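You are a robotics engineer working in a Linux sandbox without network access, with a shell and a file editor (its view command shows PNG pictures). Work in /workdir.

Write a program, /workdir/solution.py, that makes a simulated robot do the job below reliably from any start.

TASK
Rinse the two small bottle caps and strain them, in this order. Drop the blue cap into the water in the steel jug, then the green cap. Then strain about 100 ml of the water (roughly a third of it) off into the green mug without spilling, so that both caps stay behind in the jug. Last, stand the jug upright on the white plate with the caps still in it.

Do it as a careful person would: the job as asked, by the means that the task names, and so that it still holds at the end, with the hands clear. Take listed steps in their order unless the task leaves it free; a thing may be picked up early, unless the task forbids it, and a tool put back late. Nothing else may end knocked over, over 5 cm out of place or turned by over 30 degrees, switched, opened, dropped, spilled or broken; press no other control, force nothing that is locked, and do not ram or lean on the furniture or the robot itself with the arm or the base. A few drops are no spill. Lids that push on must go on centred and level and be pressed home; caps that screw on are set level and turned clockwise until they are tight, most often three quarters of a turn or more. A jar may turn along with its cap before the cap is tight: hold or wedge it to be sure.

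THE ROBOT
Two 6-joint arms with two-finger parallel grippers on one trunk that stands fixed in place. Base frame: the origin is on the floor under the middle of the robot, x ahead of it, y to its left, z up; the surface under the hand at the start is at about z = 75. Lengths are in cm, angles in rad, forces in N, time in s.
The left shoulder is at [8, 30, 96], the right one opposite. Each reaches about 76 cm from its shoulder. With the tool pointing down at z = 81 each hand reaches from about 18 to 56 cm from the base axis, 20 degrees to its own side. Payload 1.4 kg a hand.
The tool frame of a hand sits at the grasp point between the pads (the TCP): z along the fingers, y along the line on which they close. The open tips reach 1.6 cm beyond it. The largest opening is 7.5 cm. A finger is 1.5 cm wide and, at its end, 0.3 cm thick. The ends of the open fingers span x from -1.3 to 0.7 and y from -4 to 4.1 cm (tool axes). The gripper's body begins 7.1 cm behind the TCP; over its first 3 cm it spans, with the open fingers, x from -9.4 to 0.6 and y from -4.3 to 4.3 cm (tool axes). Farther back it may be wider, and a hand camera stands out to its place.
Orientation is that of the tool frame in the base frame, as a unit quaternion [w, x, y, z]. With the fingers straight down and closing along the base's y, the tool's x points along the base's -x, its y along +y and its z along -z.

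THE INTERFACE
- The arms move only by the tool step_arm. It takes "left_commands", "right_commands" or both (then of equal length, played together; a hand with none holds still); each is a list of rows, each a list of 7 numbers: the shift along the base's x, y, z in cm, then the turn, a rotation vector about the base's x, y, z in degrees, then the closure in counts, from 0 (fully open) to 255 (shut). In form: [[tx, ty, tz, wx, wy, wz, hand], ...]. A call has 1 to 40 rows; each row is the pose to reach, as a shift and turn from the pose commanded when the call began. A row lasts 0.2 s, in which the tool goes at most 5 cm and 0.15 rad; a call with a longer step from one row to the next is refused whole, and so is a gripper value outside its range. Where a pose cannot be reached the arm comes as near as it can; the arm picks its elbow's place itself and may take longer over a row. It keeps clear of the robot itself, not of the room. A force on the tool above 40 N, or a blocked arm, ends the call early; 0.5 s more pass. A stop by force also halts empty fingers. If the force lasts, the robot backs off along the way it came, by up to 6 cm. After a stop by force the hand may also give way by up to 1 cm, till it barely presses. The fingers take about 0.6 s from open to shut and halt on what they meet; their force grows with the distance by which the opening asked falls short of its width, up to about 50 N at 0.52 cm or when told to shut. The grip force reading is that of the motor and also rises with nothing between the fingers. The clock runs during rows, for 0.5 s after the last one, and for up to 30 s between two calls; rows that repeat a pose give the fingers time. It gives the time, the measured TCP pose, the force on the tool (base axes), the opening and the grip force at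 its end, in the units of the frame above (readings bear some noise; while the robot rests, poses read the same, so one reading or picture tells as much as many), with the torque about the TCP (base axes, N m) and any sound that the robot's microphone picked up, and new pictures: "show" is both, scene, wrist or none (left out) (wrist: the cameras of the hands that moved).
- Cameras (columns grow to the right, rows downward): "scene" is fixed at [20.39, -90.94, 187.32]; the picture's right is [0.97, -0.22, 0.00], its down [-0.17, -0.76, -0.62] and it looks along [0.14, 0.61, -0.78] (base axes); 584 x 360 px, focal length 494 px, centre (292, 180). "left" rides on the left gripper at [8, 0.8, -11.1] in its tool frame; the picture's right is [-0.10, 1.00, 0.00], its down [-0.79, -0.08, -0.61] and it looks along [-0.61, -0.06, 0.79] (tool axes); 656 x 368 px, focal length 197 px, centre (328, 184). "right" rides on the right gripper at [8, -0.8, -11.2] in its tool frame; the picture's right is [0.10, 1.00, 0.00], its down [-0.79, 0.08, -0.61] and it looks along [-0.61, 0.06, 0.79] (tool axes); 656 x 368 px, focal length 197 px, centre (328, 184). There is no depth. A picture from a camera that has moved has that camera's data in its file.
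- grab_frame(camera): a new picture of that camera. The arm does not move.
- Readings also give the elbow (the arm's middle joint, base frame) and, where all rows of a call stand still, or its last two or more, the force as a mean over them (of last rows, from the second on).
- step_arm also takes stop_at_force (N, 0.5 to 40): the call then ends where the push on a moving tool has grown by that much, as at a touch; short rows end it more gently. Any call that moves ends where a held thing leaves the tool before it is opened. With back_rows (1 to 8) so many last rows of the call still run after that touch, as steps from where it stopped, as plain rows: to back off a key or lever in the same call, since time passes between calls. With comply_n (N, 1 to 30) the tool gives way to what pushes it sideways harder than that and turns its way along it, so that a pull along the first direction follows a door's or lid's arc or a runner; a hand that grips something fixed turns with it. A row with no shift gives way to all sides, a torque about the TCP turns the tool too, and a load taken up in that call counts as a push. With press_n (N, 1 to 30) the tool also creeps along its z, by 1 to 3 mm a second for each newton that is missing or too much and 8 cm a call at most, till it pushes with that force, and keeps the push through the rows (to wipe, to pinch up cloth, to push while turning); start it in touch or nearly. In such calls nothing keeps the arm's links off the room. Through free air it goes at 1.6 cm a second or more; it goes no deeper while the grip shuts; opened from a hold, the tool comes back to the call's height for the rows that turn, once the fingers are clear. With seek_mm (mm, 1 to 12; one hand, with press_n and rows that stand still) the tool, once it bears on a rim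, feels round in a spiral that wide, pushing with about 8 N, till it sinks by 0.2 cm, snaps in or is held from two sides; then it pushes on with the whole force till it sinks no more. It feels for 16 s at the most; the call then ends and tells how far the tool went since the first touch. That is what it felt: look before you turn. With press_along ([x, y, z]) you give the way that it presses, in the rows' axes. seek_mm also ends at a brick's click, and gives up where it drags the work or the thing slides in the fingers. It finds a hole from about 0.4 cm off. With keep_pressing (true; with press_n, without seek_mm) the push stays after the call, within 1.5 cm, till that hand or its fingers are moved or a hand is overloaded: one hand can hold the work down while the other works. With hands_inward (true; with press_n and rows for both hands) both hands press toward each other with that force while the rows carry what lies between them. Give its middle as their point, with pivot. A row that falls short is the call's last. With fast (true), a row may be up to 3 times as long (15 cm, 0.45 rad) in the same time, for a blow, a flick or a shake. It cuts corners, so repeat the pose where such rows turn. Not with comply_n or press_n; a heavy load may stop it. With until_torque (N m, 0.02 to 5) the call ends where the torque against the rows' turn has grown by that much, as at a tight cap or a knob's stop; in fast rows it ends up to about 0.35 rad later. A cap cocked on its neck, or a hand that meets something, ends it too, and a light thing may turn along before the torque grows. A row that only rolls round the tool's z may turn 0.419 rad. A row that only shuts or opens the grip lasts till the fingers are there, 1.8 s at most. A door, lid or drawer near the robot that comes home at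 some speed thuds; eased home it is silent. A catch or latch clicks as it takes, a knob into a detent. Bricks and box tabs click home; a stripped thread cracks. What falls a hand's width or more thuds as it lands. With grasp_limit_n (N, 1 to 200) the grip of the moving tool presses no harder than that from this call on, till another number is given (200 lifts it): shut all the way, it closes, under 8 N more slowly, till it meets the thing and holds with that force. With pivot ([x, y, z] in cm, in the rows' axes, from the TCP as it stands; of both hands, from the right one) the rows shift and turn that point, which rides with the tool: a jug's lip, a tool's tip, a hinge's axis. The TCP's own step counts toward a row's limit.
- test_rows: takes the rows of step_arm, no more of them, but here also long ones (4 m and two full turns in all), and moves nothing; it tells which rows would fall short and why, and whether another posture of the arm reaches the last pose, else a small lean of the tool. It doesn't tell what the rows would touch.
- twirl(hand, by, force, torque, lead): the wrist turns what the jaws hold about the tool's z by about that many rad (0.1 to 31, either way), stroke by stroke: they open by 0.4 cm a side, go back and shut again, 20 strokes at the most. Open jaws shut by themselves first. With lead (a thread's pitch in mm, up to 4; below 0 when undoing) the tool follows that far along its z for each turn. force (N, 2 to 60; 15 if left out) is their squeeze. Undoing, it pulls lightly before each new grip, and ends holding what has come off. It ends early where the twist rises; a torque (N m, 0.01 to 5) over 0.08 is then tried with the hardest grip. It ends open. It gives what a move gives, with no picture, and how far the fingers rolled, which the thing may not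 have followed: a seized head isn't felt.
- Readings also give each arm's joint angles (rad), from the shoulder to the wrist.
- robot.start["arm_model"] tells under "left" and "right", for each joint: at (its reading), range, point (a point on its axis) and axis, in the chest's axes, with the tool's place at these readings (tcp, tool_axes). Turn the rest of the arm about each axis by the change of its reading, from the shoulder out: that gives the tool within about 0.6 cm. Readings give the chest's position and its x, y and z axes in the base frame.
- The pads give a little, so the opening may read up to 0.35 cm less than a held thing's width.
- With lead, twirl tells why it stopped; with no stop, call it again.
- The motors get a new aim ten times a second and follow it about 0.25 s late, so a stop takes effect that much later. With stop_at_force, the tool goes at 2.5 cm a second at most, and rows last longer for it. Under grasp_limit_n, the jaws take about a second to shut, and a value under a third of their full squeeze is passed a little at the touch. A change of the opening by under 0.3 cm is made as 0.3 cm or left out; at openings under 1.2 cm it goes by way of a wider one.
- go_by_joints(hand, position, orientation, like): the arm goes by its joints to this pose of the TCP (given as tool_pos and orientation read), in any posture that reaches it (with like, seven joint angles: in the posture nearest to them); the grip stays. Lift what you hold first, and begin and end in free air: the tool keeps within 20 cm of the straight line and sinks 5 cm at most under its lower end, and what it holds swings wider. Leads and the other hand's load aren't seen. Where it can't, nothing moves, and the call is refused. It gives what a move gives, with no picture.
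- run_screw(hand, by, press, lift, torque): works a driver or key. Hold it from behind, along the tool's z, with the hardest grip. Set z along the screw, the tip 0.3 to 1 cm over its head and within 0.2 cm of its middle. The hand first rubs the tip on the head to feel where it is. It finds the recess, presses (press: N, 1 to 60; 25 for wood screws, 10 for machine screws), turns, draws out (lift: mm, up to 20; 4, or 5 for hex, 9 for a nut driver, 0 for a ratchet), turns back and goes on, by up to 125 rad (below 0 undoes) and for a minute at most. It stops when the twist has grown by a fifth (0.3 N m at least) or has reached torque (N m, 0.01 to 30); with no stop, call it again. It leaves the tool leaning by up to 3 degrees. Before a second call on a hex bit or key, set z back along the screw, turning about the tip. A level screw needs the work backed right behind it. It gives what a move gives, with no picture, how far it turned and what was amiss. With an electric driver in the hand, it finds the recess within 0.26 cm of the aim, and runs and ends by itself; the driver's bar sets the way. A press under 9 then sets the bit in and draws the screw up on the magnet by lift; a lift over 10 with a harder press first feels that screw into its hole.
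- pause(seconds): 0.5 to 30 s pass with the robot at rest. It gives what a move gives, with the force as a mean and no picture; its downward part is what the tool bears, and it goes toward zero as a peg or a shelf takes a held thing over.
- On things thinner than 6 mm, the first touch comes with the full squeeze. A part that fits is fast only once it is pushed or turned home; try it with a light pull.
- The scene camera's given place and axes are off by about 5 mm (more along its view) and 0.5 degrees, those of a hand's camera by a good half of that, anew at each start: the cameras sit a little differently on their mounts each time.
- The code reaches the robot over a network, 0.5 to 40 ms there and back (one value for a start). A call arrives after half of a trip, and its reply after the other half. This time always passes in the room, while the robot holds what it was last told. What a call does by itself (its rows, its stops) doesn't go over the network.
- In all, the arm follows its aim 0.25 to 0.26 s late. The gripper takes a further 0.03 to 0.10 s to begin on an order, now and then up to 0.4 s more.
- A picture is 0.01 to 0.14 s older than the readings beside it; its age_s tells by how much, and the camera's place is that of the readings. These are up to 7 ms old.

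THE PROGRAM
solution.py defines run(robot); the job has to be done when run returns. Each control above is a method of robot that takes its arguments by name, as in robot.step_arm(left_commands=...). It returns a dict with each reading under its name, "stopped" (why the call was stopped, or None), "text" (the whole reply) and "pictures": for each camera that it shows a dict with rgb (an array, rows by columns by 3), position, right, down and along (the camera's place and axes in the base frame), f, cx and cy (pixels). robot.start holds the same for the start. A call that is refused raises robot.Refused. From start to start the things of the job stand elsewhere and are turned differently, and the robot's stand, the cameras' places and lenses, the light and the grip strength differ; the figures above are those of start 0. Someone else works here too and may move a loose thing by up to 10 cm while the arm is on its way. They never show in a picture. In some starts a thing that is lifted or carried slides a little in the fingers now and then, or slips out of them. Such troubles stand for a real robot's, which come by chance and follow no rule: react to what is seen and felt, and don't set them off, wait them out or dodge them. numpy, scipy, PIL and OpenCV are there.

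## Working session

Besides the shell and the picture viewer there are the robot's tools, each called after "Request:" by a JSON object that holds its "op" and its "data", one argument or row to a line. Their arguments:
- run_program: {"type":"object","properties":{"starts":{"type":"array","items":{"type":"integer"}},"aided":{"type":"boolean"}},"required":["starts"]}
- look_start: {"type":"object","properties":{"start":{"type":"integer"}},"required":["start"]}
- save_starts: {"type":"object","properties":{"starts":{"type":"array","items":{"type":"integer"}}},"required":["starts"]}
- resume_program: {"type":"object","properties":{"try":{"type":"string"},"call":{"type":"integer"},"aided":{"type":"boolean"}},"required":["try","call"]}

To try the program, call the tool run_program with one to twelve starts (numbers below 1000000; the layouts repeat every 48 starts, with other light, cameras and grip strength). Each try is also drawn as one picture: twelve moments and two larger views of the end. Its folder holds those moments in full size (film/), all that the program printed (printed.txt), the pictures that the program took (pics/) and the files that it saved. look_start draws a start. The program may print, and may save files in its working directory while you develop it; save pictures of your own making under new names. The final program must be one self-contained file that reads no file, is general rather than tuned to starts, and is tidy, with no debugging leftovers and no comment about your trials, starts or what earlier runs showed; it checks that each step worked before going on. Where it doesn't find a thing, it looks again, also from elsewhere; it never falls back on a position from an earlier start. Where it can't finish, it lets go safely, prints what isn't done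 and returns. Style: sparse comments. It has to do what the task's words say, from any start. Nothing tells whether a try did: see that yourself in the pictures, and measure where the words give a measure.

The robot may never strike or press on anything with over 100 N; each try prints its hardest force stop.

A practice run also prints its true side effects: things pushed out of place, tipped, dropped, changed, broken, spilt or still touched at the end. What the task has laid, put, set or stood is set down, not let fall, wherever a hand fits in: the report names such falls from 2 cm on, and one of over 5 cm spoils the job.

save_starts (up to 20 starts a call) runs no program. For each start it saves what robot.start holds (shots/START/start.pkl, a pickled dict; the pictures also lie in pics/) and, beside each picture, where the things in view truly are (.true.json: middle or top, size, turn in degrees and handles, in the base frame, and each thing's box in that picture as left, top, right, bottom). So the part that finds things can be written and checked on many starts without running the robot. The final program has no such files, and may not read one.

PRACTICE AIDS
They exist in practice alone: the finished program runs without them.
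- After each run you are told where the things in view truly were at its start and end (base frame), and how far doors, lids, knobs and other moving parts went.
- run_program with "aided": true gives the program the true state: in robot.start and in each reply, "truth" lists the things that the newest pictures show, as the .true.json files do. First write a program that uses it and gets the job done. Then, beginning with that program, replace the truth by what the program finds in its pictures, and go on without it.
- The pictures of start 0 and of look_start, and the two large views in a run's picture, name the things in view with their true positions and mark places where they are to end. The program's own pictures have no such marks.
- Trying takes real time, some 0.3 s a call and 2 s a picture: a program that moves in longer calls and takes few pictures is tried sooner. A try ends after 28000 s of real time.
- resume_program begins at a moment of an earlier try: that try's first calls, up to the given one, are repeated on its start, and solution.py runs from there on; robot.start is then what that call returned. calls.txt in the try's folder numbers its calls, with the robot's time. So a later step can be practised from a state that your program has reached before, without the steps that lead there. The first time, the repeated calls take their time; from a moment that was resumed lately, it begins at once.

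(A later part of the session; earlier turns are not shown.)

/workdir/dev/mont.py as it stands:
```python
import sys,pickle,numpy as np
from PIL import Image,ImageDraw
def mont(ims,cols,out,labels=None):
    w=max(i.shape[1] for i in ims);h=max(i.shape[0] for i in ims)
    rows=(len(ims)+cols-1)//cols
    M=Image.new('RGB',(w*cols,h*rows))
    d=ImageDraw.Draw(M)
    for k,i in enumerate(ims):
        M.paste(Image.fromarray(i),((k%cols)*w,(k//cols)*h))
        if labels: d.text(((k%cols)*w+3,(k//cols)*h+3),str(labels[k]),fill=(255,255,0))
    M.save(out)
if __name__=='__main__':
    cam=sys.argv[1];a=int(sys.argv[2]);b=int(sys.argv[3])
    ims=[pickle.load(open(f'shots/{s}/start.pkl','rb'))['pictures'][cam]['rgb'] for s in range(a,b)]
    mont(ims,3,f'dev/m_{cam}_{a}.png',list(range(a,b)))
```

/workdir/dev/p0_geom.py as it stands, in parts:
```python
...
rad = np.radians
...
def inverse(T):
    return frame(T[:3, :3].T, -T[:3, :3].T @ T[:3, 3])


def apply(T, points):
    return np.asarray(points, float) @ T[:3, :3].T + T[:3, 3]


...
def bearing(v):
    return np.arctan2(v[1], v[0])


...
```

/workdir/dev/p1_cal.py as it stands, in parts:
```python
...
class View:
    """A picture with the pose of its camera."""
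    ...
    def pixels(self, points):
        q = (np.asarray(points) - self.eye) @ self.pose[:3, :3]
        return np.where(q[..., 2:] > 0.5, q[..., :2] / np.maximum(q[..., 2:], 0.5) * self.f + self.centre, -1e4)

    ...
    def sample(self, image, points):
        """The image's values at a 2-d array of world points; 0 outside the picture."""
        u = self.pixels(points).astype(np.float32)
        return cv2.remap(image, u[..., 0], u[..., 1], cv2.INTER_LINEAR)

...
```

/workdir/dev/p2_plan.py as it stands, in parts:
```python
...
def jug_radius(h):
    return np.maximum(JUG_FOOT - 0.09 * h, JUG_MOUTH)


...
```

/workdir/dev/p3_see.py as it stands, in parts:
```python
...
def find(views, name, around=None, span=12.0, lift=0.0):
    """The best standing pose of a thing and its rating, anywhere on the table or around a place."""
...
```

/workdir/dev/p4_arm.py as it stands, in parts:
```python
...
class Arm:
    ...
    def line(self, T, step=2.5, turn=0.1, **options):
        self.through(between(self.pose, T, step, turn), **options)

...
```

```bash
cd /workdir; cat dev/p4_arm.py dev/p5_cell.py
```

```text
# ---------------------------------------------------------------- arms

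class Trouble(Exception):
    """A step that did not work."""


class Arm:
    """Moves in calibrated poses; joint angles are always those that the motors read."""
    WEIGHTS = np.array([45, 45, 35, 22, 17, 10])
    SAG = np.array([0, 0, 0, 0.006, 0.006, 0])

    def __init__(self, cell, name):
        self.cell, self.name, self.kin, self.cal = cell, name, cell.kinematics[name], cell.calibration
        self.side = 1 if name == "left" else -1
        self.friction = rad([0.2, 0.55, 0.28, 0.2, 0.3, 0.3])
        self.ways = np.zeros(6)
        self.closure = 0
        self.load = None
        w, x, y, z = self.reading("orientation")
        tool = frame(Rotation.from_quat([x, y, z, w]).as_matrix(), self.reading("tool_pos"))
        self.given_mount = inverse(tool) @ View(cell.last["pictures"][name]).pose

    def reading(self, what):
        return self.cell.last[f"{self.name}_{what}"]

    @property
    def other(self):
        return self.cell.arms["right" if self.name == "left" else "left"]

    @property
    def q(self):
        return np.array(self.reading("joint angles"))[Kinematics.JOINTS]

    @property
    def width(self):
        return self.reading("gripper_width")

    @property
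    def mount(self):
        return self.cal.mount(self.name, self.given_mount)

    @property
    def pose(self):
        return self.fk(self.q, self.ways)

    def bias(self, q, ways=0):
        return self.cal.bias(self.name, self.kin.torques(q, self.load), ways)

    def fk(self, q, ways=0):
        return self.cal.foot(self.name) @ self.kin.fk(q + self.bias(q, ways))

    def ik(self, T, ways=0):
        q = self.kin.ik(inverse(self.cal.foot(self.name)) @ T)
        return None if q is None else q - self.bias(q, ways)

    def balls(self, q, width=None):
        balls, T = arm_balls(self.kin, q + self.bias(q), self.width if width is None else width)
        foot = self.cal.foot(self.name)
        return np.column_stack([apply(foot, balls[:, :3]), balls[:, 3]]), foot @ T

    def polar(self, radius, inward, z):
        return self.kin.base + heading(-self.side * inward) * radius + UP * z

    def step(self, rows, **options):
        self.cell.last = self.cell.robot.step_arm(**{self.name + "_commands": rows}, **options)
        return self.cell.last["stopped"]

    def aim(self, q, ways):
        """The pose to command so that friction and sag leave the joints at q."""
        return self.kin.fk(q + self.friction * ways + self.SAG * self.kin.torques(q))

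    def follow(self, path, **options):
        """Goes through a list of joint angles, one a row."""
        while len(path):
            part, path = path[:38], path[38:]
            q, ways = self.q, self.ways
            first = last = self.aim(q, ways)
            rows = []
            for goal in part:
                q, ways = goal, np.clip(ways + (goal - q) / 0.002, -1, 1)
                for last in between(last, self.aim(q, ways), 4.8, 0.145):
                    turn = np.degrees(rotvec(last[:3, :3] @ first[:3, :3].T))
                    rows.append([*map(float, last[:3, 3] - first[:3, 3]), *map(float, turn), self.closure])
            if len(rows) > 40:
                half = len(part) // 2
                self.follow(part[:half], **options)
                path = list(part[half:]) + list(path)
                continue
            stopped = self.step(rows, **options)
            reversal, self.ways = ways - self.ways, ways
            if stopped:
                raise Trouble(f"the {self.name} arm was stopped: {stopped}")
            if self.load is None:
                self.friction = np.clip(self.friction + 0.06 * reversal * np.clip(q - self.q, -0.01, 0.01), 0, 0.02)

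    def through(self, poses, **options):
        path = [self.ik(T, self.ways) for T in poses]
        if any(q is None or self.kin.margin(q) < -0.01 for q in path):
            raise Trouble(f"the {self.name} arm cannot reach that far")
        self.follow(path + path[-1:], **options)

    def line(self, T, step=2.5, turn=0.1, **options):
        self.through(between(self.pose, T, step, turn), **options)

    def settle(self, T, tolerance=0.15, tries=3):
        for _ in range(tries):
            distance, angle = gap(self.pose, T)
            if distance < tolerance and angle < tolerance / 10:
                break
            self.line(T, 0.8, 0.04)

    def slack(self, q, obstacles, keep, width=None):
        """Above zero where the arm is clear of things, of the table and of its joint stops."""
        if q is None:
            return -9.0
        margin = 30 * (self.kin.margin(q) - 0.04)
        if margin < -1:
            return margin
        balls = self.balls(q, width)[0]
        return min(obstacles.room(balls) - keep, headroom(balls) - keep + 1, margin)

    def travel(self, T, keep=4.5):
        """Goes to a pose by a free path."""
        obstacles = self.cell.obstacles(self)
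        start, goal = self.q, self.ik(T)

        def detour(dice):
            return (start + (goal - start) * dice.uniform() + dice.normal(size=6) * [0.25, 0.3, 0.3, 0.4, 0.3, 0.3]
                    + [0, -0.2, -0.1, -0.1, 0, 0])

        corners = goal is not None and route(start, goal, self.WEIGHTS, lambda q: self.slack(q, obstacles, keep), detour)
        if not corners:
            raise Trouble(f"no free path for the {self.name} arm")
        path = []
        for a, b in zip(corners, corners[1:]):
            rows = max(abs(b - a)[[0, 4, 5]].sum() + abs((b - a)[1:4].sum()), abs(b - a) @ self.WEIGHTS / 35) / 0.12
            path += list(np.linspace(a, b, int(rows) + 2)[1:])
        self.follow(path + [goal])

    def park(self):
        T = tool_pose(self.polar(28, rad(-50), 100), self.side * rad(50), 0)
        if gap(self.pose, T)[0] > 3:
            self.travel(T)

    def jaws(self, width, force=200, rows=3):
        self.closure = int(round(255 * np.clip(1 - width / 7.5, 0, 1)))
        self.step([[0] * 6 + [self.closure]] * rows, grasp_limit_n=force)
        return self.width

    def look(self, learn=True):
        """A hand picture; the table in it also refines the calibration."""
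        view = View(self.cell.robot.grab_frame(camera=self.name)["pictures"][self.name])
        tool = self.pose
        view.pose = tool @ self.mount
        view.hide(self.other.balls(self.other.q)[0])
        for hull in hand_hulls(self.width):
            view.free &= 1 - view.outline(apply(tool, hull), 5)
        if learn:
            bare = view.without(self.cell.things)
            found = self.cal.map.locate(bare, tool[:3, 3], self.cal.doubt(self.name))
            if found:
                state = self.q, self.kin.torques(self.q, self.load), self.ways
                self.cal.add(self.name, state, self.given_mount, bare.pose, *found)
                self.cal.fit()
                view.pose = self.pose @ self.mount
        return view


# ---------------------------------------------------------------- the workplace

class Cell:
    """The robot, its calibration and what is known about the things on the table."""
    # Radius, inward angle, height, azimuth from the radius and lean of the poses that calibrate an arm.
    ROUND = [(42, -5, 94, 80, 25), (44, 30, 94, -90, -15), (50, 10, 100, -30, 25), (48, 40, 94, 70, 25),
             (44, 50, 96, 100, -15), (34, 15, 94, 100, -15), (34, 30, 94, -10, 25), (34, 5, 94, -100, -15)]
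    SURE = {"blue": 0.4, "green": 0.4, "mug": 0.35, "plate": 0.45, "jug": 0.55}

    def __init__(self, robot):
        self.robot, self.last = robot, robot.start
        chest = np.array(robot.start["chest position"])
        self.kinematics = {name: Kinematics(robot.start["arm_model"][name], chest) for name in ("left", "right")}
        self.calibration = Calibration(self.kinematics)
        self.arms = {name: Arm(self, name) for name in self.kinematics}
        self.things = {}

    def obstacles(self, arm, skip=()):
        things = {name: T for name, T in self.things.items() if name not in skip}
        return Obstacles(things, arm.other.balls(arm.other.q)[0])

    def scene(self):
        view = View(self.robot.grab_frame(camera="scene")["pictures"]["scene"])
        if self.calibration.scene is not None:
            view.pose = self.calibration.scene.pose
        for arm in self.arms.values():
            view.hide(arm.balls(arm.q)[0])
        return view

    def calibrate(self):
        for arm in self.arms.values():
            arm.line(shifted(arm.pose, UP * 11))
        for arm in self.arms.values():
            arm.park()
        scene = self.scene()
        scene.rgb = (scene.rgb + self.scene().rgb) / 2
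        self.calibration.begin(scene)
        for name in EDGES:
            self.spot(name, [scene])
        for arm in self.arms.values():
            for radius, inward, z, azimuth, lean in self.ROUND:
                arm.travel(tool_pose(arm.polar(radius, rad(inward), z), -arm.side * rad(inward + azimuth), rad(lean)))
                arm.look()
            arm.park()

    def spot(self, name, views, around=None, span=12.0):
        """Notes where the pictures show a thing; False if they do not."""
        others = {other: T for other, T in self.things.items() if other != name and other in ("jug", "mug")}
        T, score = find([view.without(others) for view in views], name, around, span)
        if score > self.SURE[name]:
            self.things[name] = T
        return score > self.SURE[name]

    def vantage(self, arm, target, distance, slant, azimuth=None, keep=4.5):
        """A tool pose from which the hand camera sees the target; slant and azimuth are ranges for the eye."""
        dice, obstacles = np.random.default_rng(1), self.obstacles(arm)
        mount, options = arm.mount, []
        for _ in range(2000):
            tilt, turn = dice.uniform(*slant), dice.uniform(*(azimuth or (-np.pi, np.pi)))
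            back = heading(turn) * np.sin(tilt) + UP * np.cos(tilt)
            ray = unit([dice.uniform(-1, 1), dice.uniform(-0.55, -0.42), 1])
            axis = np.cross(ray, -back)
            R = rot(back * dice.uniform(-np.pi, np.pi)) @ rot(unit(axis) * np.arccos(-ray @ back))
            T = frame(R, target + back * distance * dice.uniform(1, 1.25)) @ inverse(mount)
            q = arm.ik(T)
            if q is not None and self.kinematics[arm.name].margin(q) > 0.08:
                options.append((np.linalg.norm((q - arm.q) * arm.WEIGHTS) + 40 * abs(ray[0]), q, T))
        for _, q, T in sorted(options, key=lambda option: option[0]):
            if arm.slack(q, obstacles, keep) > 0:
                return T
        return None
```

```bash
cd /workdir; cat dev/xdev.py dev/x4.py dev/x6.py dev/mk.sh dev/fake.py dev/lib.py dev/v.py
```

```text
import pickle, time
LOG, TRUTH, CELL = [], {}, []
np.set_printoptions(precision=2, suppress=True, linewidth=170)


def _note(reply):
    for t in reply.get("truth", []):
        n = {3.2: 'blue', 2.7: 'green', 11.6: 'mug', 12.5: 'jug', 20.0: 'plate'}.get(t['size'][0], t["name"])
        TRUTH[n] = t
    return reply


def tpose(n):
    t = TRUTH[n]
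    c = np.array(t["centre"]) - heading(rad(t["yaw"])) * (1.85 if n in ("jug", "mug") else 0)
    return standing(c, rad(t["yaw"]))


def err(cell, n):
    if n not in TRUTH or n not in cell.things:
        return None
    T, P = tpose(n), cell.things[n]
    return np.r_[P[:2, 3] - T[:2, 3], np.degrees(wrap(bearing(P[:3, 0]) - bearing(T[:3, 0])))]


def keep(cell, tag, v):
    LOG.append(dict(tag=tag, rgb=v.rgb.astype(np.uint8), pose=v.pose, f=v.f, centre=v.centre, free=v.free, time=cell.last["time"], truth=dict(TRUTH),
                    things=dict(cell.things), tools={h: a.pose for h, a in cell.arms.items()}, widths={h: a.width for h, a in cell.arms.items()}, calls=CALLS[0]))


CALLS = [0]


class Spy:
    def __init__(self, robot):
        self._r = robot

    def __getattr__(self, k):
        a = getattr(self._r, k)
        if k in ("step_arm", "grab_frame", "pause"):
            def call(**kw):
                CALLS[0] += 1
                r = _note(a(**kw))
                if k != "grab_frame" and ("sound" in r or r.get("stopped")):
                    print("   [call", CALLS[0], r.get("sound"), r.get("stopped"), "]")
                return r
            return call
        return a


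_look, _scene = Arm.look, Cell.scene


def look(self, *a, tag=None, **kw):
    n, before = len(self.cal.shots), self.pose
    v = _look(self, *a, **kw)
    if len(self.cal.shots) == n and kw.get("learn", True):
        print("   look", len(LOG), self.name, "not located")
    elif self.cal.count(self.name) > 8 and gap(before, self.pose)[0] > 0.15:
        print("   look", len(LOG), self.name, "shift", self.pose[:3, 3] - before[:3, 3])
    keep(self.cell, tag or self.name, v)
    return v


def scene(self):
    v = _scene(self)
    keep(self, "scene", v)
    return v


Arm.look, Cell.scene = look, scene


def dump(cell, name):
    state = dict(cal=cell.calibration, things=cell.things, calls=CALLS[0], truth=TRUTH,
                 arms={h: {k: v for k, v in a.__dict__.items() if k not in ("cell", "cal", "kin")} for h, a in cell.arms.items()})
    c = cell.calibration
    state["cal"] = dict(x=c.x, shots=c.shots, given=c.scene_given, scene={k: v for k, v in c.scene.__dict__.items() if k != "cache"})
    state["start"] = {k: v for k, v in cell.robot.start.items() if k in ("arm_model", "chest position", "left_orientation", "right_orientation", "left_tool_pos", "right_tool_pos")}
    state["start"]["pictures"] = {h: dict(p, rgb=np.zeros((2, 2, 3))) for h, p in cell.robot.start["pictures"].items()}
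    pickle.dump(state, open(name + ".pkl", "wb"))
    print("== dumped", name, "at call", CALLS[0], "time", cell.last["time"])


def restore(robot, path):
    state = pickle.load(open(path, "rb"))
    now = robot.start
    robot = Spy(robot)
    robot.start = state["start"]
    cell = Cell(robot)
    cell.last = now
    c, s = cell.calibration, state["cal"]
    v = View.__new__(View)
    v.__dict__.update(s["scene"], cache={})
    c.begin(v)
    c.x, c.shots, c.scene_given = s["x"], s["shots"], s["given"]
    cell.things = state["things"]
    TRUTH.update(state["truth"])
    CALLS[0] = state["calls"]
    for h, a in cell.arms.items():
        a.__dict__.update(state["arms"][h])
    return cell


def save():
    pickle.dump(LOG, open("log.pkl", "wb"))


def run(robot):
    _note(robot.start)
    cell = Cell(Spy(robot))
    try:
        go(cell)
    finally:
        save()


def off(arm, T):
    return arm.pose[:3, 3] - T[:3, 3], round(np.degrees(gap(arm.pose, T)[1]), 2)


def go(cell):
    L, R = cell.arms["left"], cell.arms["right"]
    cell.calibrate()
    v = cell.scene()
    for n in EDGES:
        print(n, cell.spot(n, [v]), err(cell, n))
    print("friction", np.degrees(L.friction), np.degrees(R.friction), "foot", [np.degrees(cell.calibration.own(h)[15:]) for h in cell.arms])
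    dump(cell, "s1")
    for name in ("blue", "green"):
        c = cell.things[name][:3, 3]
        a = min(cell.arms.values(), key=lambda a: np.linalg.norm(c - a.kin.base))
        az = bearing(c - a.kin.base)
        T = tool_pose(c + UP * 1.85, az, 0)
        a.travel(shifted(T, UP * 14))
        print("travel", off(a, shifted(T, UP * 14)))
        print(cell.spot(name, [a.look()], c), err(cell, name))
        T = tool_pose(cell.things[name][:3, 3] + UP * 1.85, az, 0)
        a.line(shifted(T, UP * 3)); print("line", off(a, shifted(T, UP * 3)))
        print(cell.spot(name, [a.look()], c), err(cell, name))
        T = tool_pose(cell.things[name][:3, 3] + UP * 1.85, az, 0)
        a.line(T, step=1); print("down", off(a, T), a.reading("force"))
        a.settle(T); print("settled", off(a, T), a.reading("force"))
        print("width", a.jaws(0, 12), a.reading("grip_force"))
        a.look(learn=False)
        print(TRUTH[name], a.pose[:3, 3])
        a.line(shifted(T, UP * 15))
        a.look()
        print(TRUTH[name], a.pose[:3, 3], a.width)
        J = cell.things["jug"]
        az = bearing(J[:3, 3] - a.kin.base)
        D = tool_pose(J[:3, 3] + UP * 11.8, az, rad(10))
        a.travel(shifted(D, UP * 7))
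        print(cell.spot("jug", [a.look()], J[:3, 3]), err(cell, "jug"))
        D = tool_pose(cell.things["jug"][:3, 3] + UP * 11.8, az, rad(10))
        a.line(shifted(D, UP * 1.5), step=1); a.settle(shifted(D, UP * 1.5)); a.line(D, step=0.6); print("drop", off(a, D))
        a.look(learn=False)
        a.jaws(4.0)
        print(cell.last["text"][-200:])
        a.line(shifted(D, UP * 7))
        a.jaws(7.5)
        a.look()
        print(TRUTH[name])
        cell.robot.pause(seconds=3)
        a.look(learn=False)
        print(TRUTH[name], TRUTH["jug"])
        a.park()
    dump(cell, "s2")


def run(robot):
    cell = restore(robot, "/workdir/runs/007_start6/s1.pkl")
    try:
        go(cell)
    finally:
        save()


def off(arm, T):
    return arm.pose[:3, 3] - T[:3, 3], round(np.degrees(gap(arm.pose, T)[1]), 2)


def jt():
    t = TRUTH["jug"]
    return t["centre"], t["yaw"], t["tilt"], t.get("handles")


def pour_pose(c, az, skew, th):
    J = standing([0, 0], az + np.pi + skew)
    J = turned(J, heading(az + np.pi / 2) * th, J[:3, 3])
    P = apply(J, jug_rim(90)[0])
    lip = P[np.argmax(P @ heading(az))]
    goal = np.r_[c[:2] - heading(az)[:2] * np.interp(th, rad([0, 15, 40]), [6.5, 5.5, 1.5]), np.interp(th, rad([0, 40, 60]), [88, 88.7, 87])]
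    return shifted(J, goal - lip)


def go(cell):
    L, R = cell.arms["left"], cell.arms["right"]
    J = cell.things["jug"]
    for sl, az in ((8, 100), (22, 100), (35, 100), (30, 180)):
        L.travel(cell.vantage(L, apply(J, [0, 0, 9]), 18.5, (rad(sl - 3), rad(sl + 3)), (rad(az - 50), rad(az + 50)), keep=3))
        L.look(tag="jug %d" % sl)
    M = cell.things["mug"]
    L.travel(cell.vantage(L, apply(M, [0, 0, 8]), 24, (rad(15), rad(22)), (rad(20), rad(90))))
    L.look(tag="mug")
    L.travel(cell.vantage(L, apply(J, [0, 0, 9]), 24, (rad(30), rad(40)), (rad(70), rad(110))))
    G = tool_pose([6.2, 0, 5.9], np.pi, rad(65))
    T = J @ G
    pre = J @ shifted(G, [4, 0, 3])
    R.jaws(4.5)
    R.travel(shifted(pre, UP * 6))
    print(cell.spot("jug", [L.look(), R.look()], J[:3, 3], 4), err(cell, "jug"))
    J = cell.things["jug"]
    T = J @ G
    pre = J @ shifted(G, [4, 0, 3])
    R.line(pre, 1.5); R.look(tag="pre")
    R.line(T, 0.8); R.settle(T); print("in", off(R, T), R.reading("force")); print(jt())
    print("width", R.jaws(0, rows=5), R.reading("grip_force"), off(R, T))
    R.look(learn=False, tag="shut"); print(jt())
    R.load = 0.45, apply(inverse(G), [0, 0, 4])
    U = shifted(T, UP * 4)
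    R.line(U, 0.6); print("up", off(R, U), R.width); R.settle(U); print("up", off(R, U), R.reading("force"), R.reading("moment"))
    R.look(learn=False, tag="up"); L.look(learn=False, tag="up"); print(jt())
    cell.robot.pause(seconds=10)
    L.look(learn=False, tag="wait"); print(jt(), R.width)
    az = bearing(M[:3, 3] - R.kin.base) - rad(35)
    U = shifted(T, UP * 12)
    L.park()
    R.line(U, 1.2)
    P = pour_pose(M[:3, 3], az, 0, 0) @ G
    R.line(shifted(P, UP * (U[2, 3] - P[2, 3])), 1.5, 0.06); R.line(P, 1)
    print("at mug", off(R, P))
    R.through([pour_pose(M[:3, 3], az, 0, rad(t)) @ G for t in range(2, 42, 2)])
    P = pour_pose(M[:3, 3], az, 0, rad(40)) @ G
    print("40", off(R, P)); R.settle(P); print("40", off(R, P))
    L.travel(cell.vantage(L, apply(M, [0, 0, 8]), 20, (rad(20), rad(33)), (az - 1.5, az + 1.9), keep=3), keep=3)
    L.look(tag="t40"); R.look(learn=False); print(jt())
    dump(cell, "s3")
    for t in range(44, 68, 3):
        P = pour_pose(M[:3, 3], az, 0, rad(t)) @ G
        R.line(P, 0.3, 0.01)
        L.look(learn=False, tag="t%d" % t)
        print(t, off(R, P), round(np.degrees(np.arccos((R.pose @ inverse(G))[2, 2])), 1), jt(), cell.last.get("sound"))
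        cell.robot.pause(seconds=3)
        L.look(learn=False, tag="t%d later" % t)
    cell.scene()
    R.through([pour_pose(M[:3, 3], az, 0, rad(t)) @ G for t in range(63, 0, -3)])
    L.look(tag="after"); print(jt())
#!/bin/sh
cd /workdir; cat dev/p[0-9]_*.py dev/xdev.py "$@" > solution.py; python3 -c "import ast;ast.parse(open('solution.py').read())"
"""Kinematic stand-in for the robot, to catch plain bugs before a run."""
import sys;sys.path.insert(0,'dev')
import pickle,numpy as np
from scipy.spatial.transform import Rotation
ns={};exec(compile(open('solution.py').read(),'solution.py','exec'),ns)
class Fake:
    def __init__(s,start):
        s.start=start;s.r=dict(start);s.K={h:ns['Kinematics'](start['arm_model'][h],np.array(start['chest position'])) for h in('left','right')}
        s.C={h:s.K[h].fk(np.array(start[h+'_joint angles'])[[0,1,3,4,5,6]]) for h in s.K}
    def put(s,h,q):
        s.r[h+'_joint angles']=list(np.insert(q,2,0));s.C[h]=s.K[h].fk(q)
    def step_arm(s,**kw):
        for h in s.K:
            if h+'_commands' in kw:
                rows=kw[h+'_commands'];assert len(rows)<=40;x=np.array(rows[-1]);C=s.C[h]
                s.put(h,s.K[h].ik(ns['frame'](ns['rot'](np.radians(x[3:6]))@C[:3,:3],C[:3,3]+x[:3])));s.r[h+'_gripper_width']=max(7.5*(1-x[6]/255),1.4)
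        s.r['stopped']=None;return dict(s.r)
    def pause(s,seconds):return dict(s.r)
    def grab_frame(s,camera):return dict(pictures=s.start['pictures'])
st=pickle.load(open(f'shots/{sys.argv[1]}/start.pkl','rb'));f=Fake(st)
if len(sys.argv)>2:
    for h,sd in(('left',1),('right',-1)):
        k=f.K[h];f.put(h,k.ik(ns['tool_pose'](k.base+ns['heading'](sd*.87)*28+[0,0,100],sd*.87,0)))
    f.start=dict(f.r)
ns['TableMap'].locate=lambda *a:None
import os;os.chdir('/tmp');ns['run'](f)
import glob,os,pickle,json,sys,time
_d=os.path.dirname(os.path.abspath(__file__))
for _f in sorted(glob.glob(_d+'/p[0-9]_*.py')): exec(compile(open(_f).read(),_f,'exec'),globals())
np.set_printoptions(precision=2,suppress=True,linewidth=170)
sys.path.insert(0,_d)
from mont import mont
def pose_of(reply, hand):
    w, x, y, z = reply[hand + "_orientation"]
    return frame(Rotation.from_quat([x, y, z, w]).as_matrix(), reply[hand + "_tool_pos"])
def shot(s):
    d=pickle.load(open(f'{_d}/../shots/{s}/start.pkl','rb'));T={}
    for c in ['scene','right','left']:
        for t in json.load(open(f'{_d}/../shots/{s}/pics/000_{c}.true.json'))['things']:
            n={3.2:'blue',2.7:'green',11.6:'mug',12.5:'jug',20.0:'plate'}[t['size'][0]];T[n]=t
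    return d,T
def kins(S): return {h:Kinematics(S['arm_model'][h],np.array(S['chest position'])) for h in('left','right')}
from PIL import Image
def pics(run):
    d=glob.glob(f'{_d}/../runs/{int(run):03d}_*')[0];out=[]
    for f in sorted(glob.glob(d+'/pics/*.png')):
        p=json.load(open(f[:-4]+'.json'));p['rgb']=np.array(Image.open(f).convert('RGB'));n,c=os.path.basename(f)[:-4].split('_');out.append((int(n),c,p))
    return out
def mkview(t):
    v=View.__new__(View);v.rgb=t[0].astype(np.float32);v.pose,v.f,v.centre,v.free=t[1:5];v.hand=t[5];v.truth=t[6] if len(t)>6 else None;v.cache={};return v
import sys,pickle,glob;sys.path.insert(0,'dev')
import numpy as np,cv2
from mont import mont
run=glob.glob(f'runs/{int(sys.argv[1]):03d}_*')[0]
L=pickle.load(open(run+'/log.pkl','rb'))
sel=eval(sys.argv[2]) if len(sys.argv)>2 else range(len(L))
ims=[np.clip(L[i]['rgb']*1.3,0,255).astype(np.uint8) for i in sel];lab=[f"{i} {L[i]['tag']}" for i in sel]
mont(ims,int(sys.argv[3]) if len(sys.argv)>3 else 3,'dev/v.png',lab)
```

```bash
cd /workdir; cat runs/010_start6/printed.txt | tail -50; python3 dev/v.py 10 "[0,1,2,3,4,12,14,18,20,22,24,26,28,29,31]" 3
```

```text
   look 6 right not located
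False [-0.8   0.28 -1.84]
   look 7 right not located
in (array([ 0.06, -0.02,  0.  ]), np.float64(0.11)) [-1.2, -2.1, 2.3]
([42.5, 4.1, 80.5], -153.0, 0, [[37.0, 1.4, 82.0]])
width 1.26 53.4 (array([0.07, 0.05, 0.  ]), np.float64(0.25))
([42.5, 4.2, 80.5], -155.0, 0, [[36.9, 1.6, 82.0]])
up (array([-1.2 , -1.34, -3.09]), np.float64(6.74)) 1.26
up (array([ 0.17, -0.01, -0.01]), np.float64(0.35)) [3.2, 3.2, -6.8] [-0.2, 0.25, 0.02]
([42.5, 4.4, 84.7], -155.0, 1, [[37.0, 1.8, 86.1]])
([42.4, 4.4, 84.7], -155.0, 1, [[36.9, 1.8, 86.1]]) 1.26
at mug (array([-0.23, -0.39,  0.74]), np.float64(1.36))
40 (array([-0.17,  0.14,  0.57]), np.float64(3.91))
40 (array([ 0.01, -0.  , -0.01]), np.float64(0.24))
([40.7, -12.4, 88.7], 164.0, 40, [[37.2, -11.4, 93.7]])
== dumped s3 at call 81 time 208.3
44 (array([-0.01, -0.01, -0.03]), np.float64(0.27)) 44.0 ([40.7, -12.3, 88.9], 165.0, 44, [[37.5, -11.5, 94.2]]) None
47 (array([0.11, 0.01, 0.1 ]), np.float64(0.72)) 46.3 ([40.9, -12.1, 89.2], 164.0, 46, [[37.9, -11.3, 94.7]]) None
50 (array([0.15, 0.03, 0.05]), np.float64(0.62)) 50.0 ([40.9, -12.3, 89.3], 164.0, 50, [[38.3, -11.6, 95.0]]) None
53 (array([0.15, 0.08, 0.16]), np.float64(0.43)) 52.6 ([41.0, -12.1, 89.6], 164.0, 53, [[38.6, -11.4, 95.3]]) None
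56 (array([ 0.16, -0.02,  0.06]), np.float64(0.48)) 55.6 ([41.1, -12.4, 89.7], 165.0, 56, [[39.0, -11.9, 95.6]]) None
59 (array([0.15, 0.02, 0.06]), np.float64(0.6)) 58.5 ([41.2, -12.4, 89.9], 165.0, 59, [[39.4, -11.9, 95.9]]) None
62 (array([0.16, 0.01, 0.11]), np.float64(0.26)) 61.9 ([41.4, -12.2, 90.3], 164.0, 62, [[39.9, -11.8, 96.3]]) None
65 (array([0.09, 0.04, 0.22]), np.float64(0.22)) 64.8 ([41.5, -12.5, 90.7], 165.0, 65, [[40.3, -12.2, 96.9]]) None
([36.7, -11.6, 82.0], 167.0, 6, [[31.0, -10.2, 84.1]])
```

View /workdir/dev/v.png

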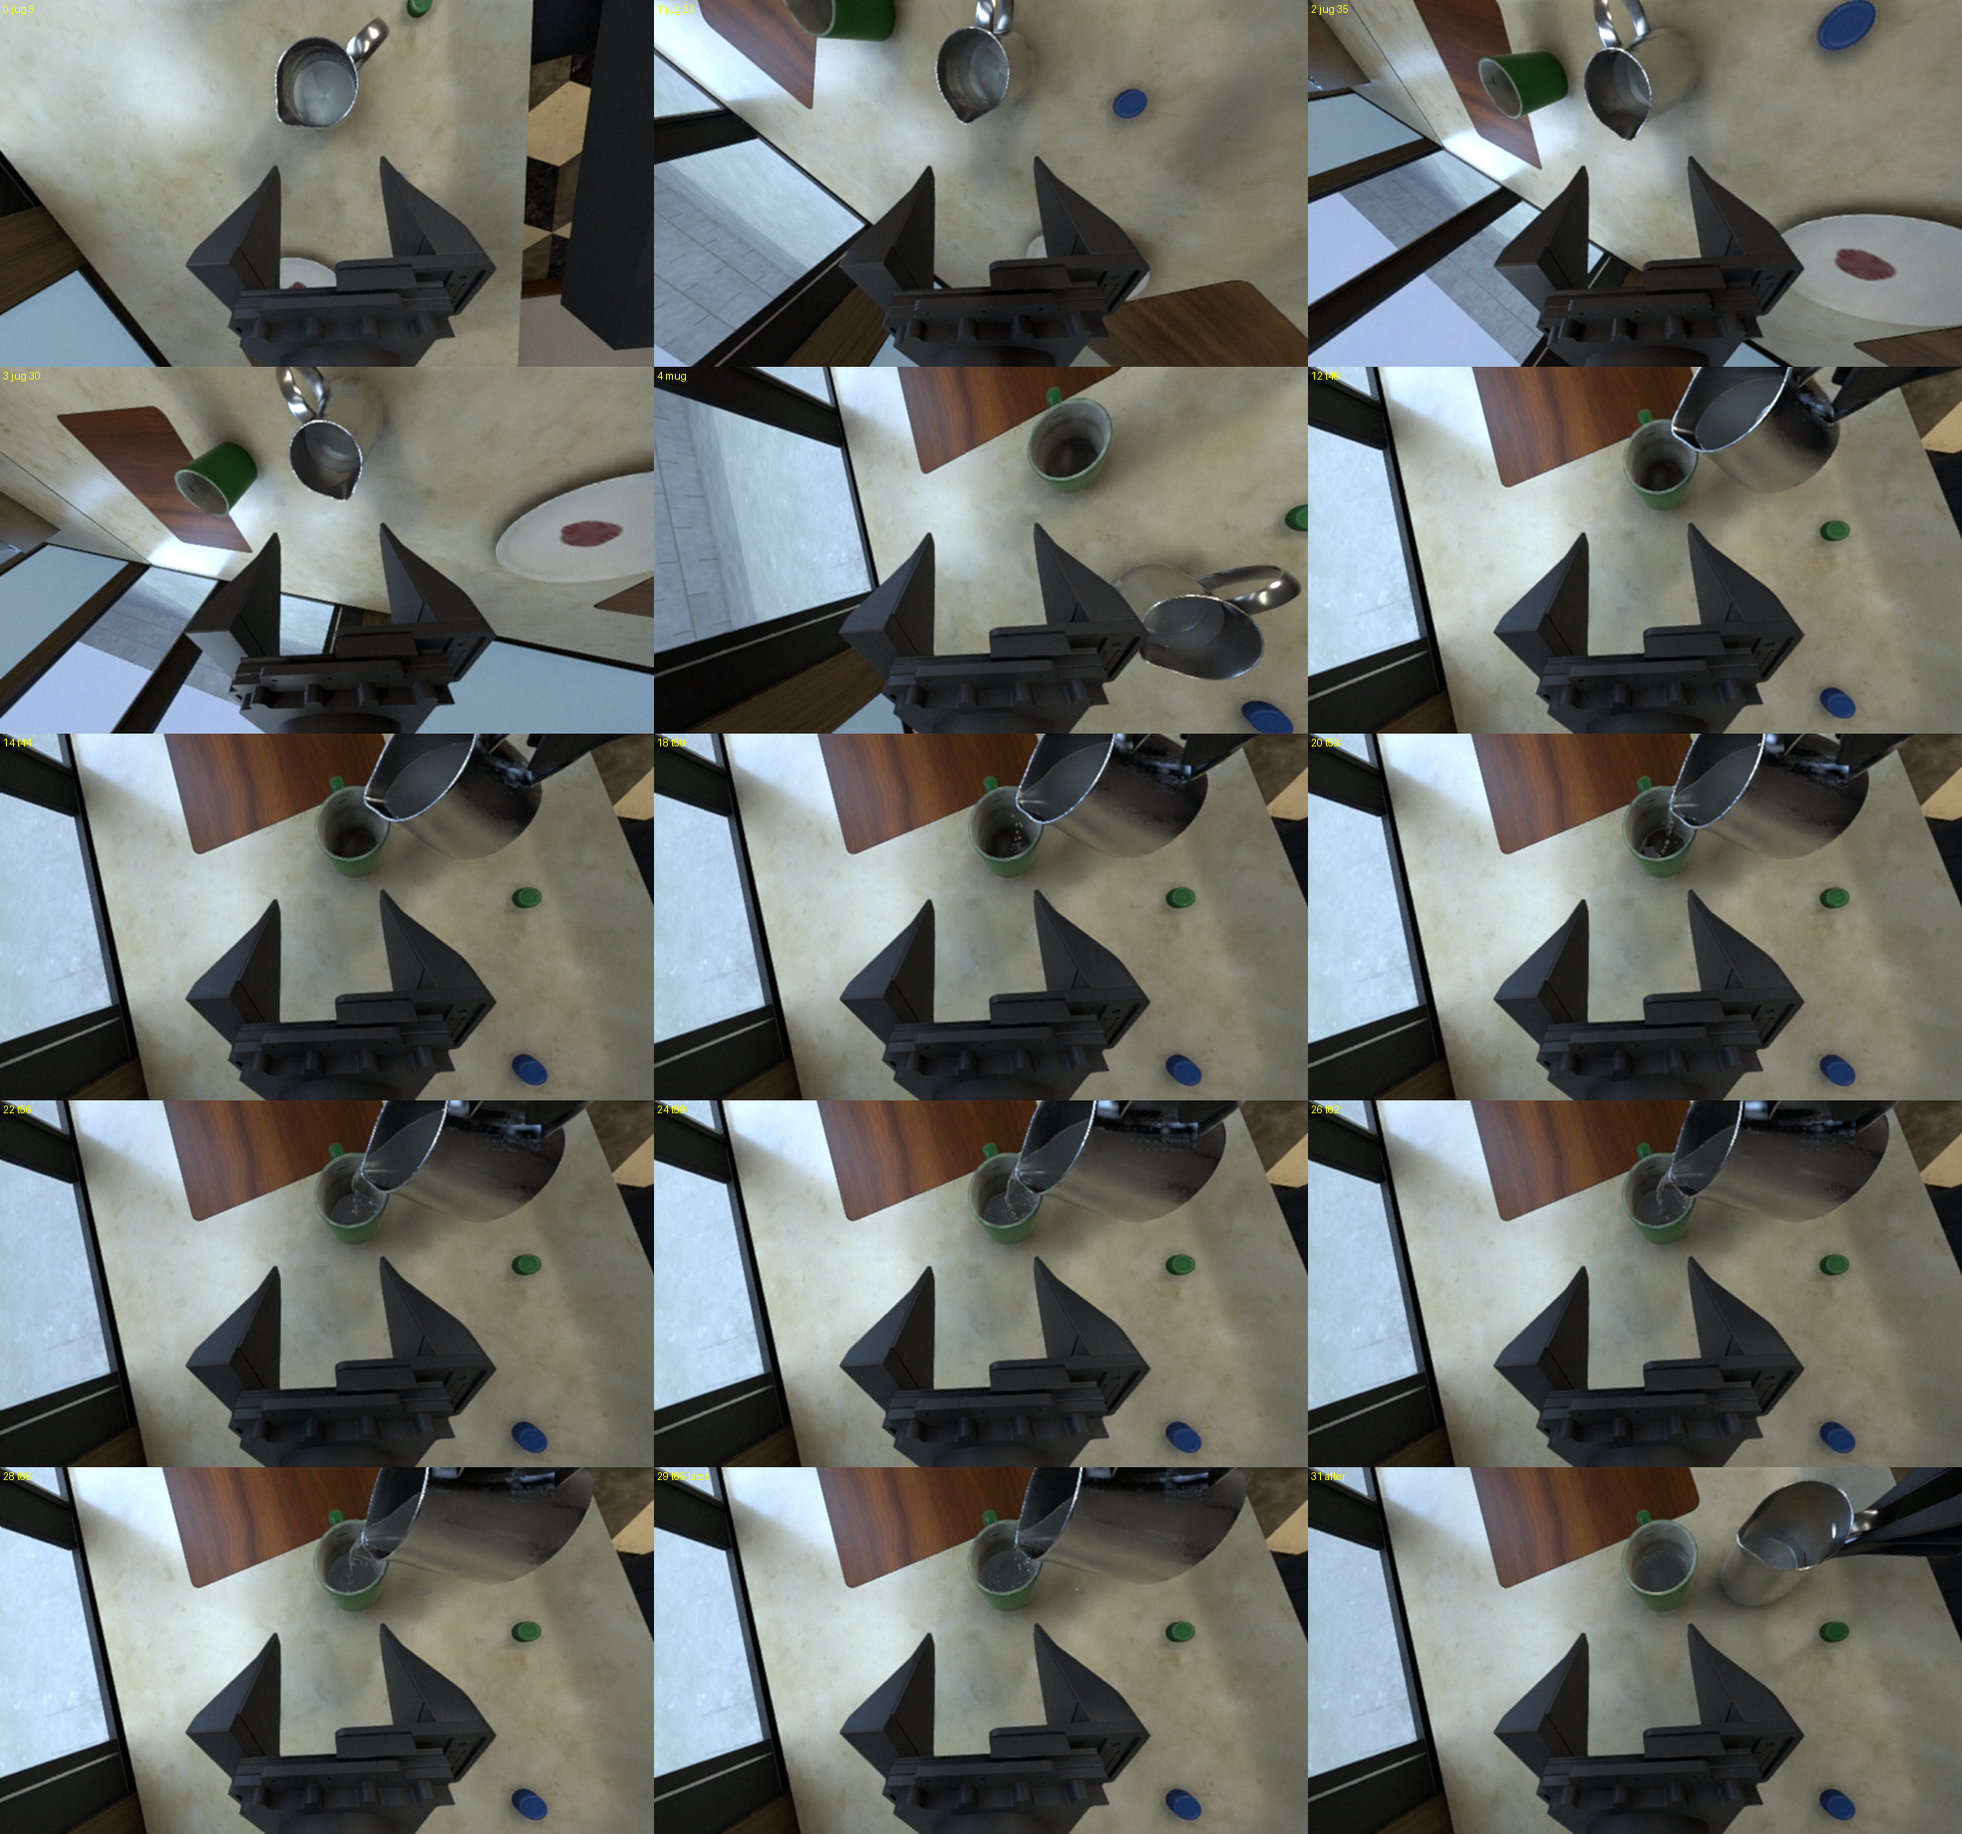

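```bash
cd /workdir; cat > dev/t30.py <<'E'
import sys;sys.path.insert(0,'dev')
from lib import *
L=pickle.load(open(glob.glob('runs/010_*')[0]+'/log.pkl','rb'))
def view(e):
    v=View.__new__(View);v.rgb=e['rgb'].astype(np.float32);v.pose,v.f,v.centre,v.free=e['pose'],e['f'],e['centre'],e['free'];v.cache={};return v
def crop(e,p,half=60,s=4,g=1.8):
    v=view(e);u=v.pixels(p);im=cv2.getRectSubPix(v.rgb,(2*half,2*half),tuple(map(float,u)))
    return np.clip(cv2.resize(im,None,fx=s,fy=s,interpolation=cv2.INTER_CUBIC)*g,0,255).astype(np.uint8)
if __name__=='__main__':
    ims=[];lab=[]
    for i in (0,1,2,3):
        ims.append(crop(L[i],apply(L[i]['things']['jug'],[0,0,10]),g=1.6));lab.append(f"{i} {L[i]['tag']}")
    for i in (4,17,19,21,23,25,27,31):
        ims.append(crop(L[i],apply(L[i]['things']['mug'],[0,0,8]),g=2.2));lab.append(f"{i} {L[i]['tag']}")
    mont(ims,4,'dev/v.png',lab)
E
python3 dev/t30.py; cat runs/010_start6/*.txt | grep -i -A12 "side eff" | head -40; ls runs/010_start6
```

```text
calls.txt
film
film.png
log.pkl
pics
printed.txt
s3.pkl
solution.py
```

View /workdir/dev/v.png

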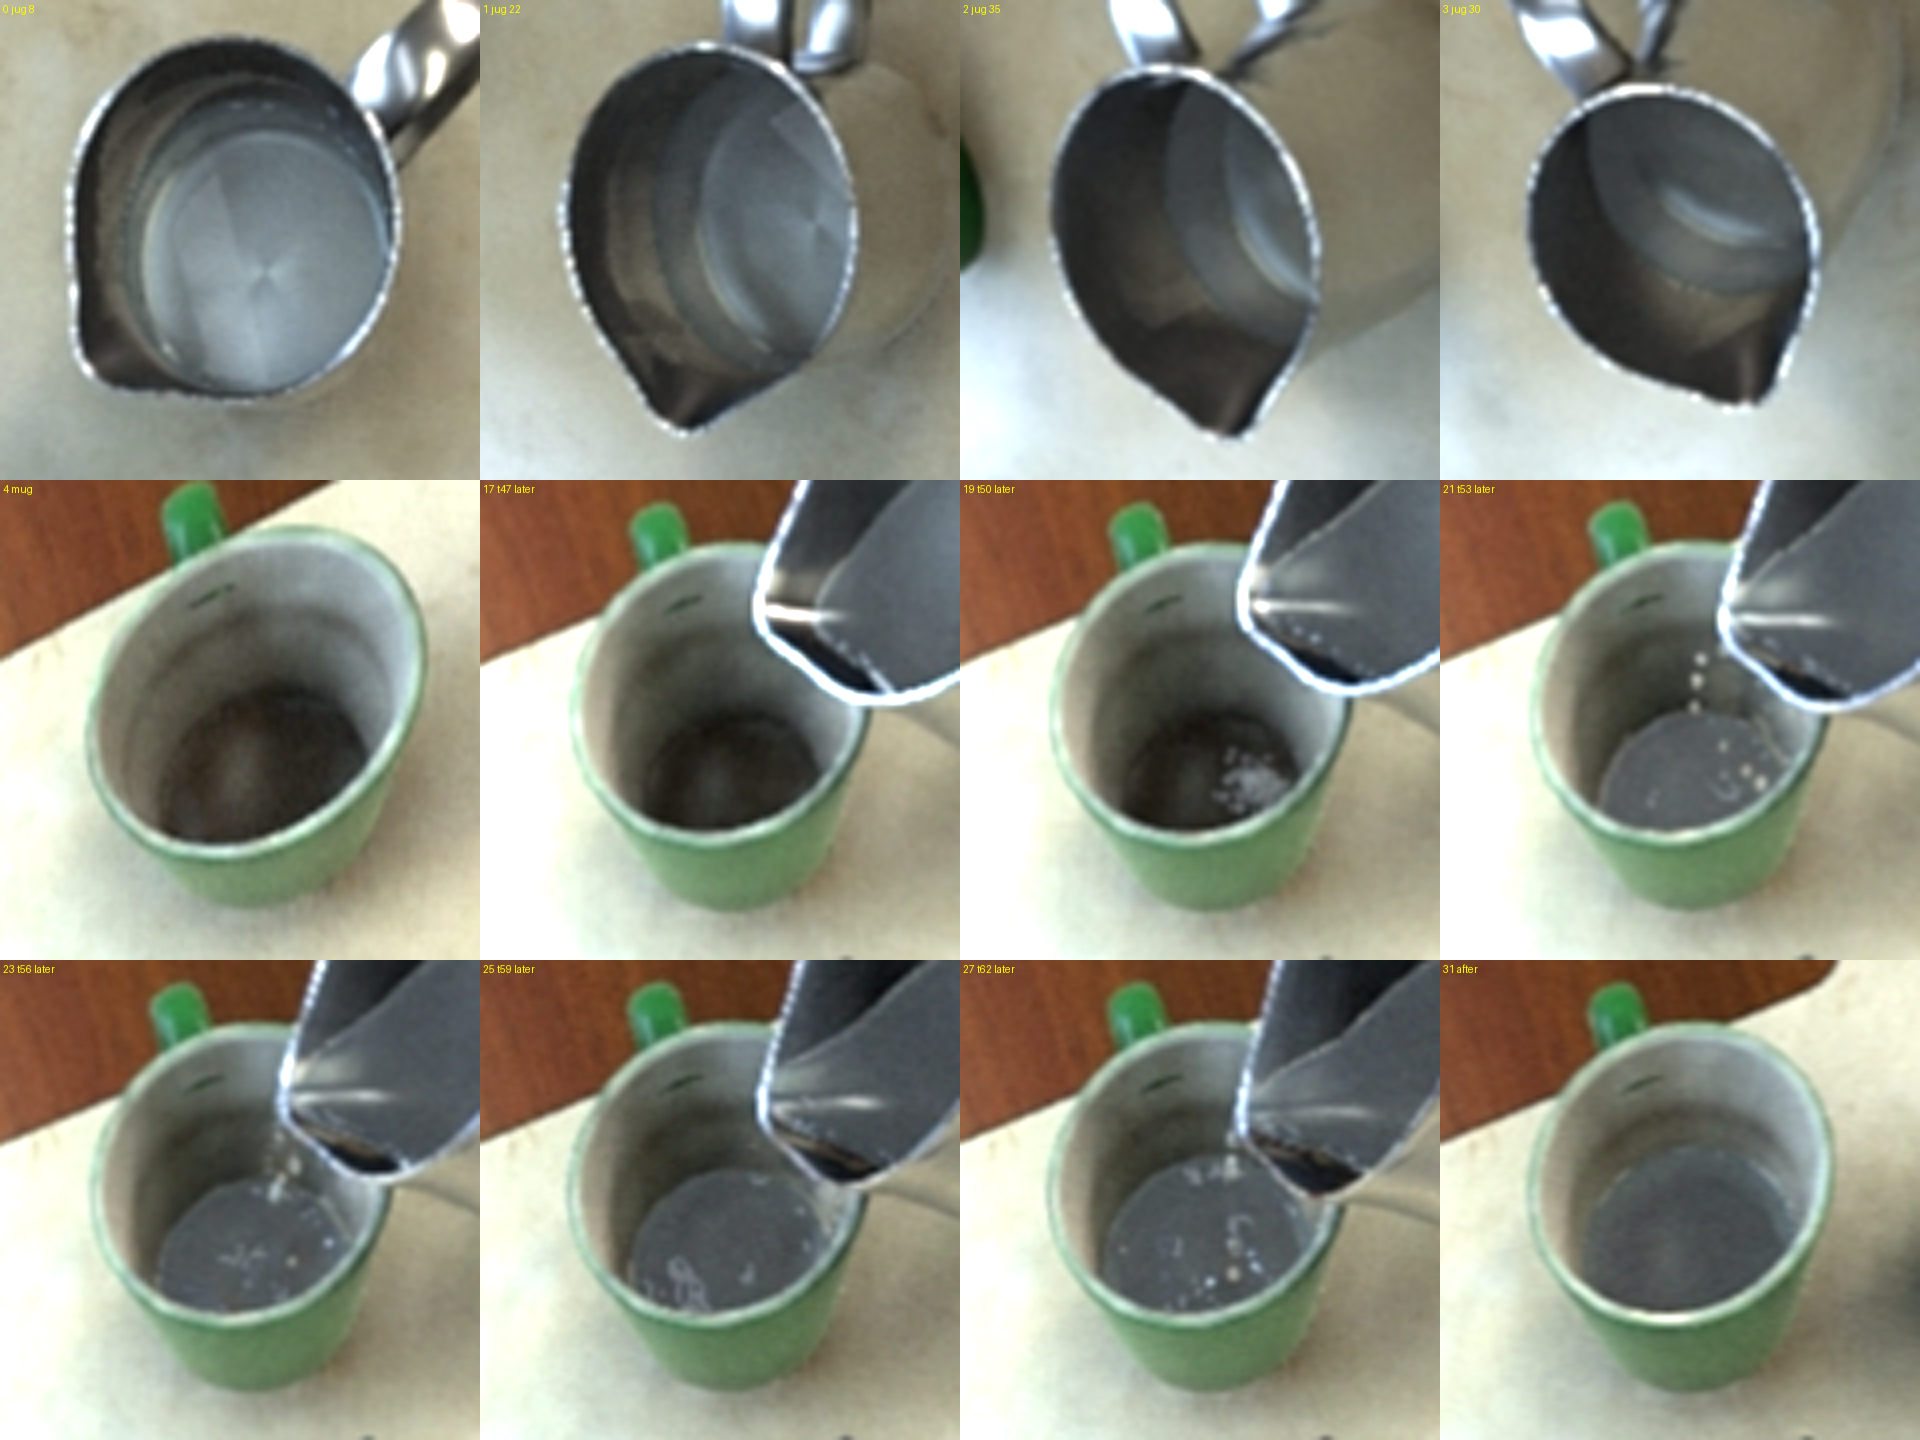

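```bash
cd /workdir; cat > dev/t31.py <<'E'
import sys;sys.path.insert(0,'dev')
from t30 import *
def unwrap(v,T,radius,H,mouth,span=100):
    eye=apply(inverse(T),v.eye);a0=bearing(eye)+np.pi
    h=np.arange(H,-0.01,-0.025);a=a0+rad(np.linspace(-span,span,300))
    r=radius(h)[:,None]
    P=np.dstack([r*np.cos(a),r*np.sin(a),h[:,None]+0*a])
    s=(H-P[...,2])/(eye[2]-P[...,2]);X=P+(eye-P)*s[...,None]
    vis=np.hypot(X[...,0],X[...,1])<mouth
    im=v.sample(v.rgb,apply(T,P));im[~vis]*=0.3
    return im,h
def show(im,h,g):
    im=np.clip(im*g,0,255).astype(np.uint8).copy()
    for k in range(int(h[0])+1):
        y=int(round((h[0]-k)/0.025));cv2.line(im,(0,y),(12,y),(255,255,0),1);cv2.putText(im,str(k),(14,y+4),0,0.4,(255,255,0))
    return cv2.copyMakeBorder(im,0,445-len(im),0,5,0)
if __name__=='__main__':
    ims=[];lab=[]
    J,s=find([view(L[i]) for i in range(4)],'jug',L[0]['things']['jug'][:3,3],3);print(J[:3,3],s)
    for i in (0,1,2,3,4,5):
        ims.append(show(*unwrap(view(L[i]),J,lambda h:jug_radius(h)-0.1,11,3.35),2));lab.append(f"{i} {L[i]['tag']}")
    M,s=find([view(L[i]) for i in (4,31)],'mug',L[0]['things']['mug'][:3,3],3);print(M[:3,3],s)
    for i in (4,12,17,19,21,23,25,27,29,31):
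        ims.append(show(*unwrap(view(L[i]),M,lambda h:3.55+0*h,9.5,3.55),2.5));lab.append(f"{i} {L[i]['tag']}")
    mont(ims,6,'dev/v.png',lab)
E
python3 dev/t31.py
```

```text
[43.45  5.08 75.  ] 0.7586174209912617
[ 49.33 -14.56  75.  ] 0.24230264127254486
```

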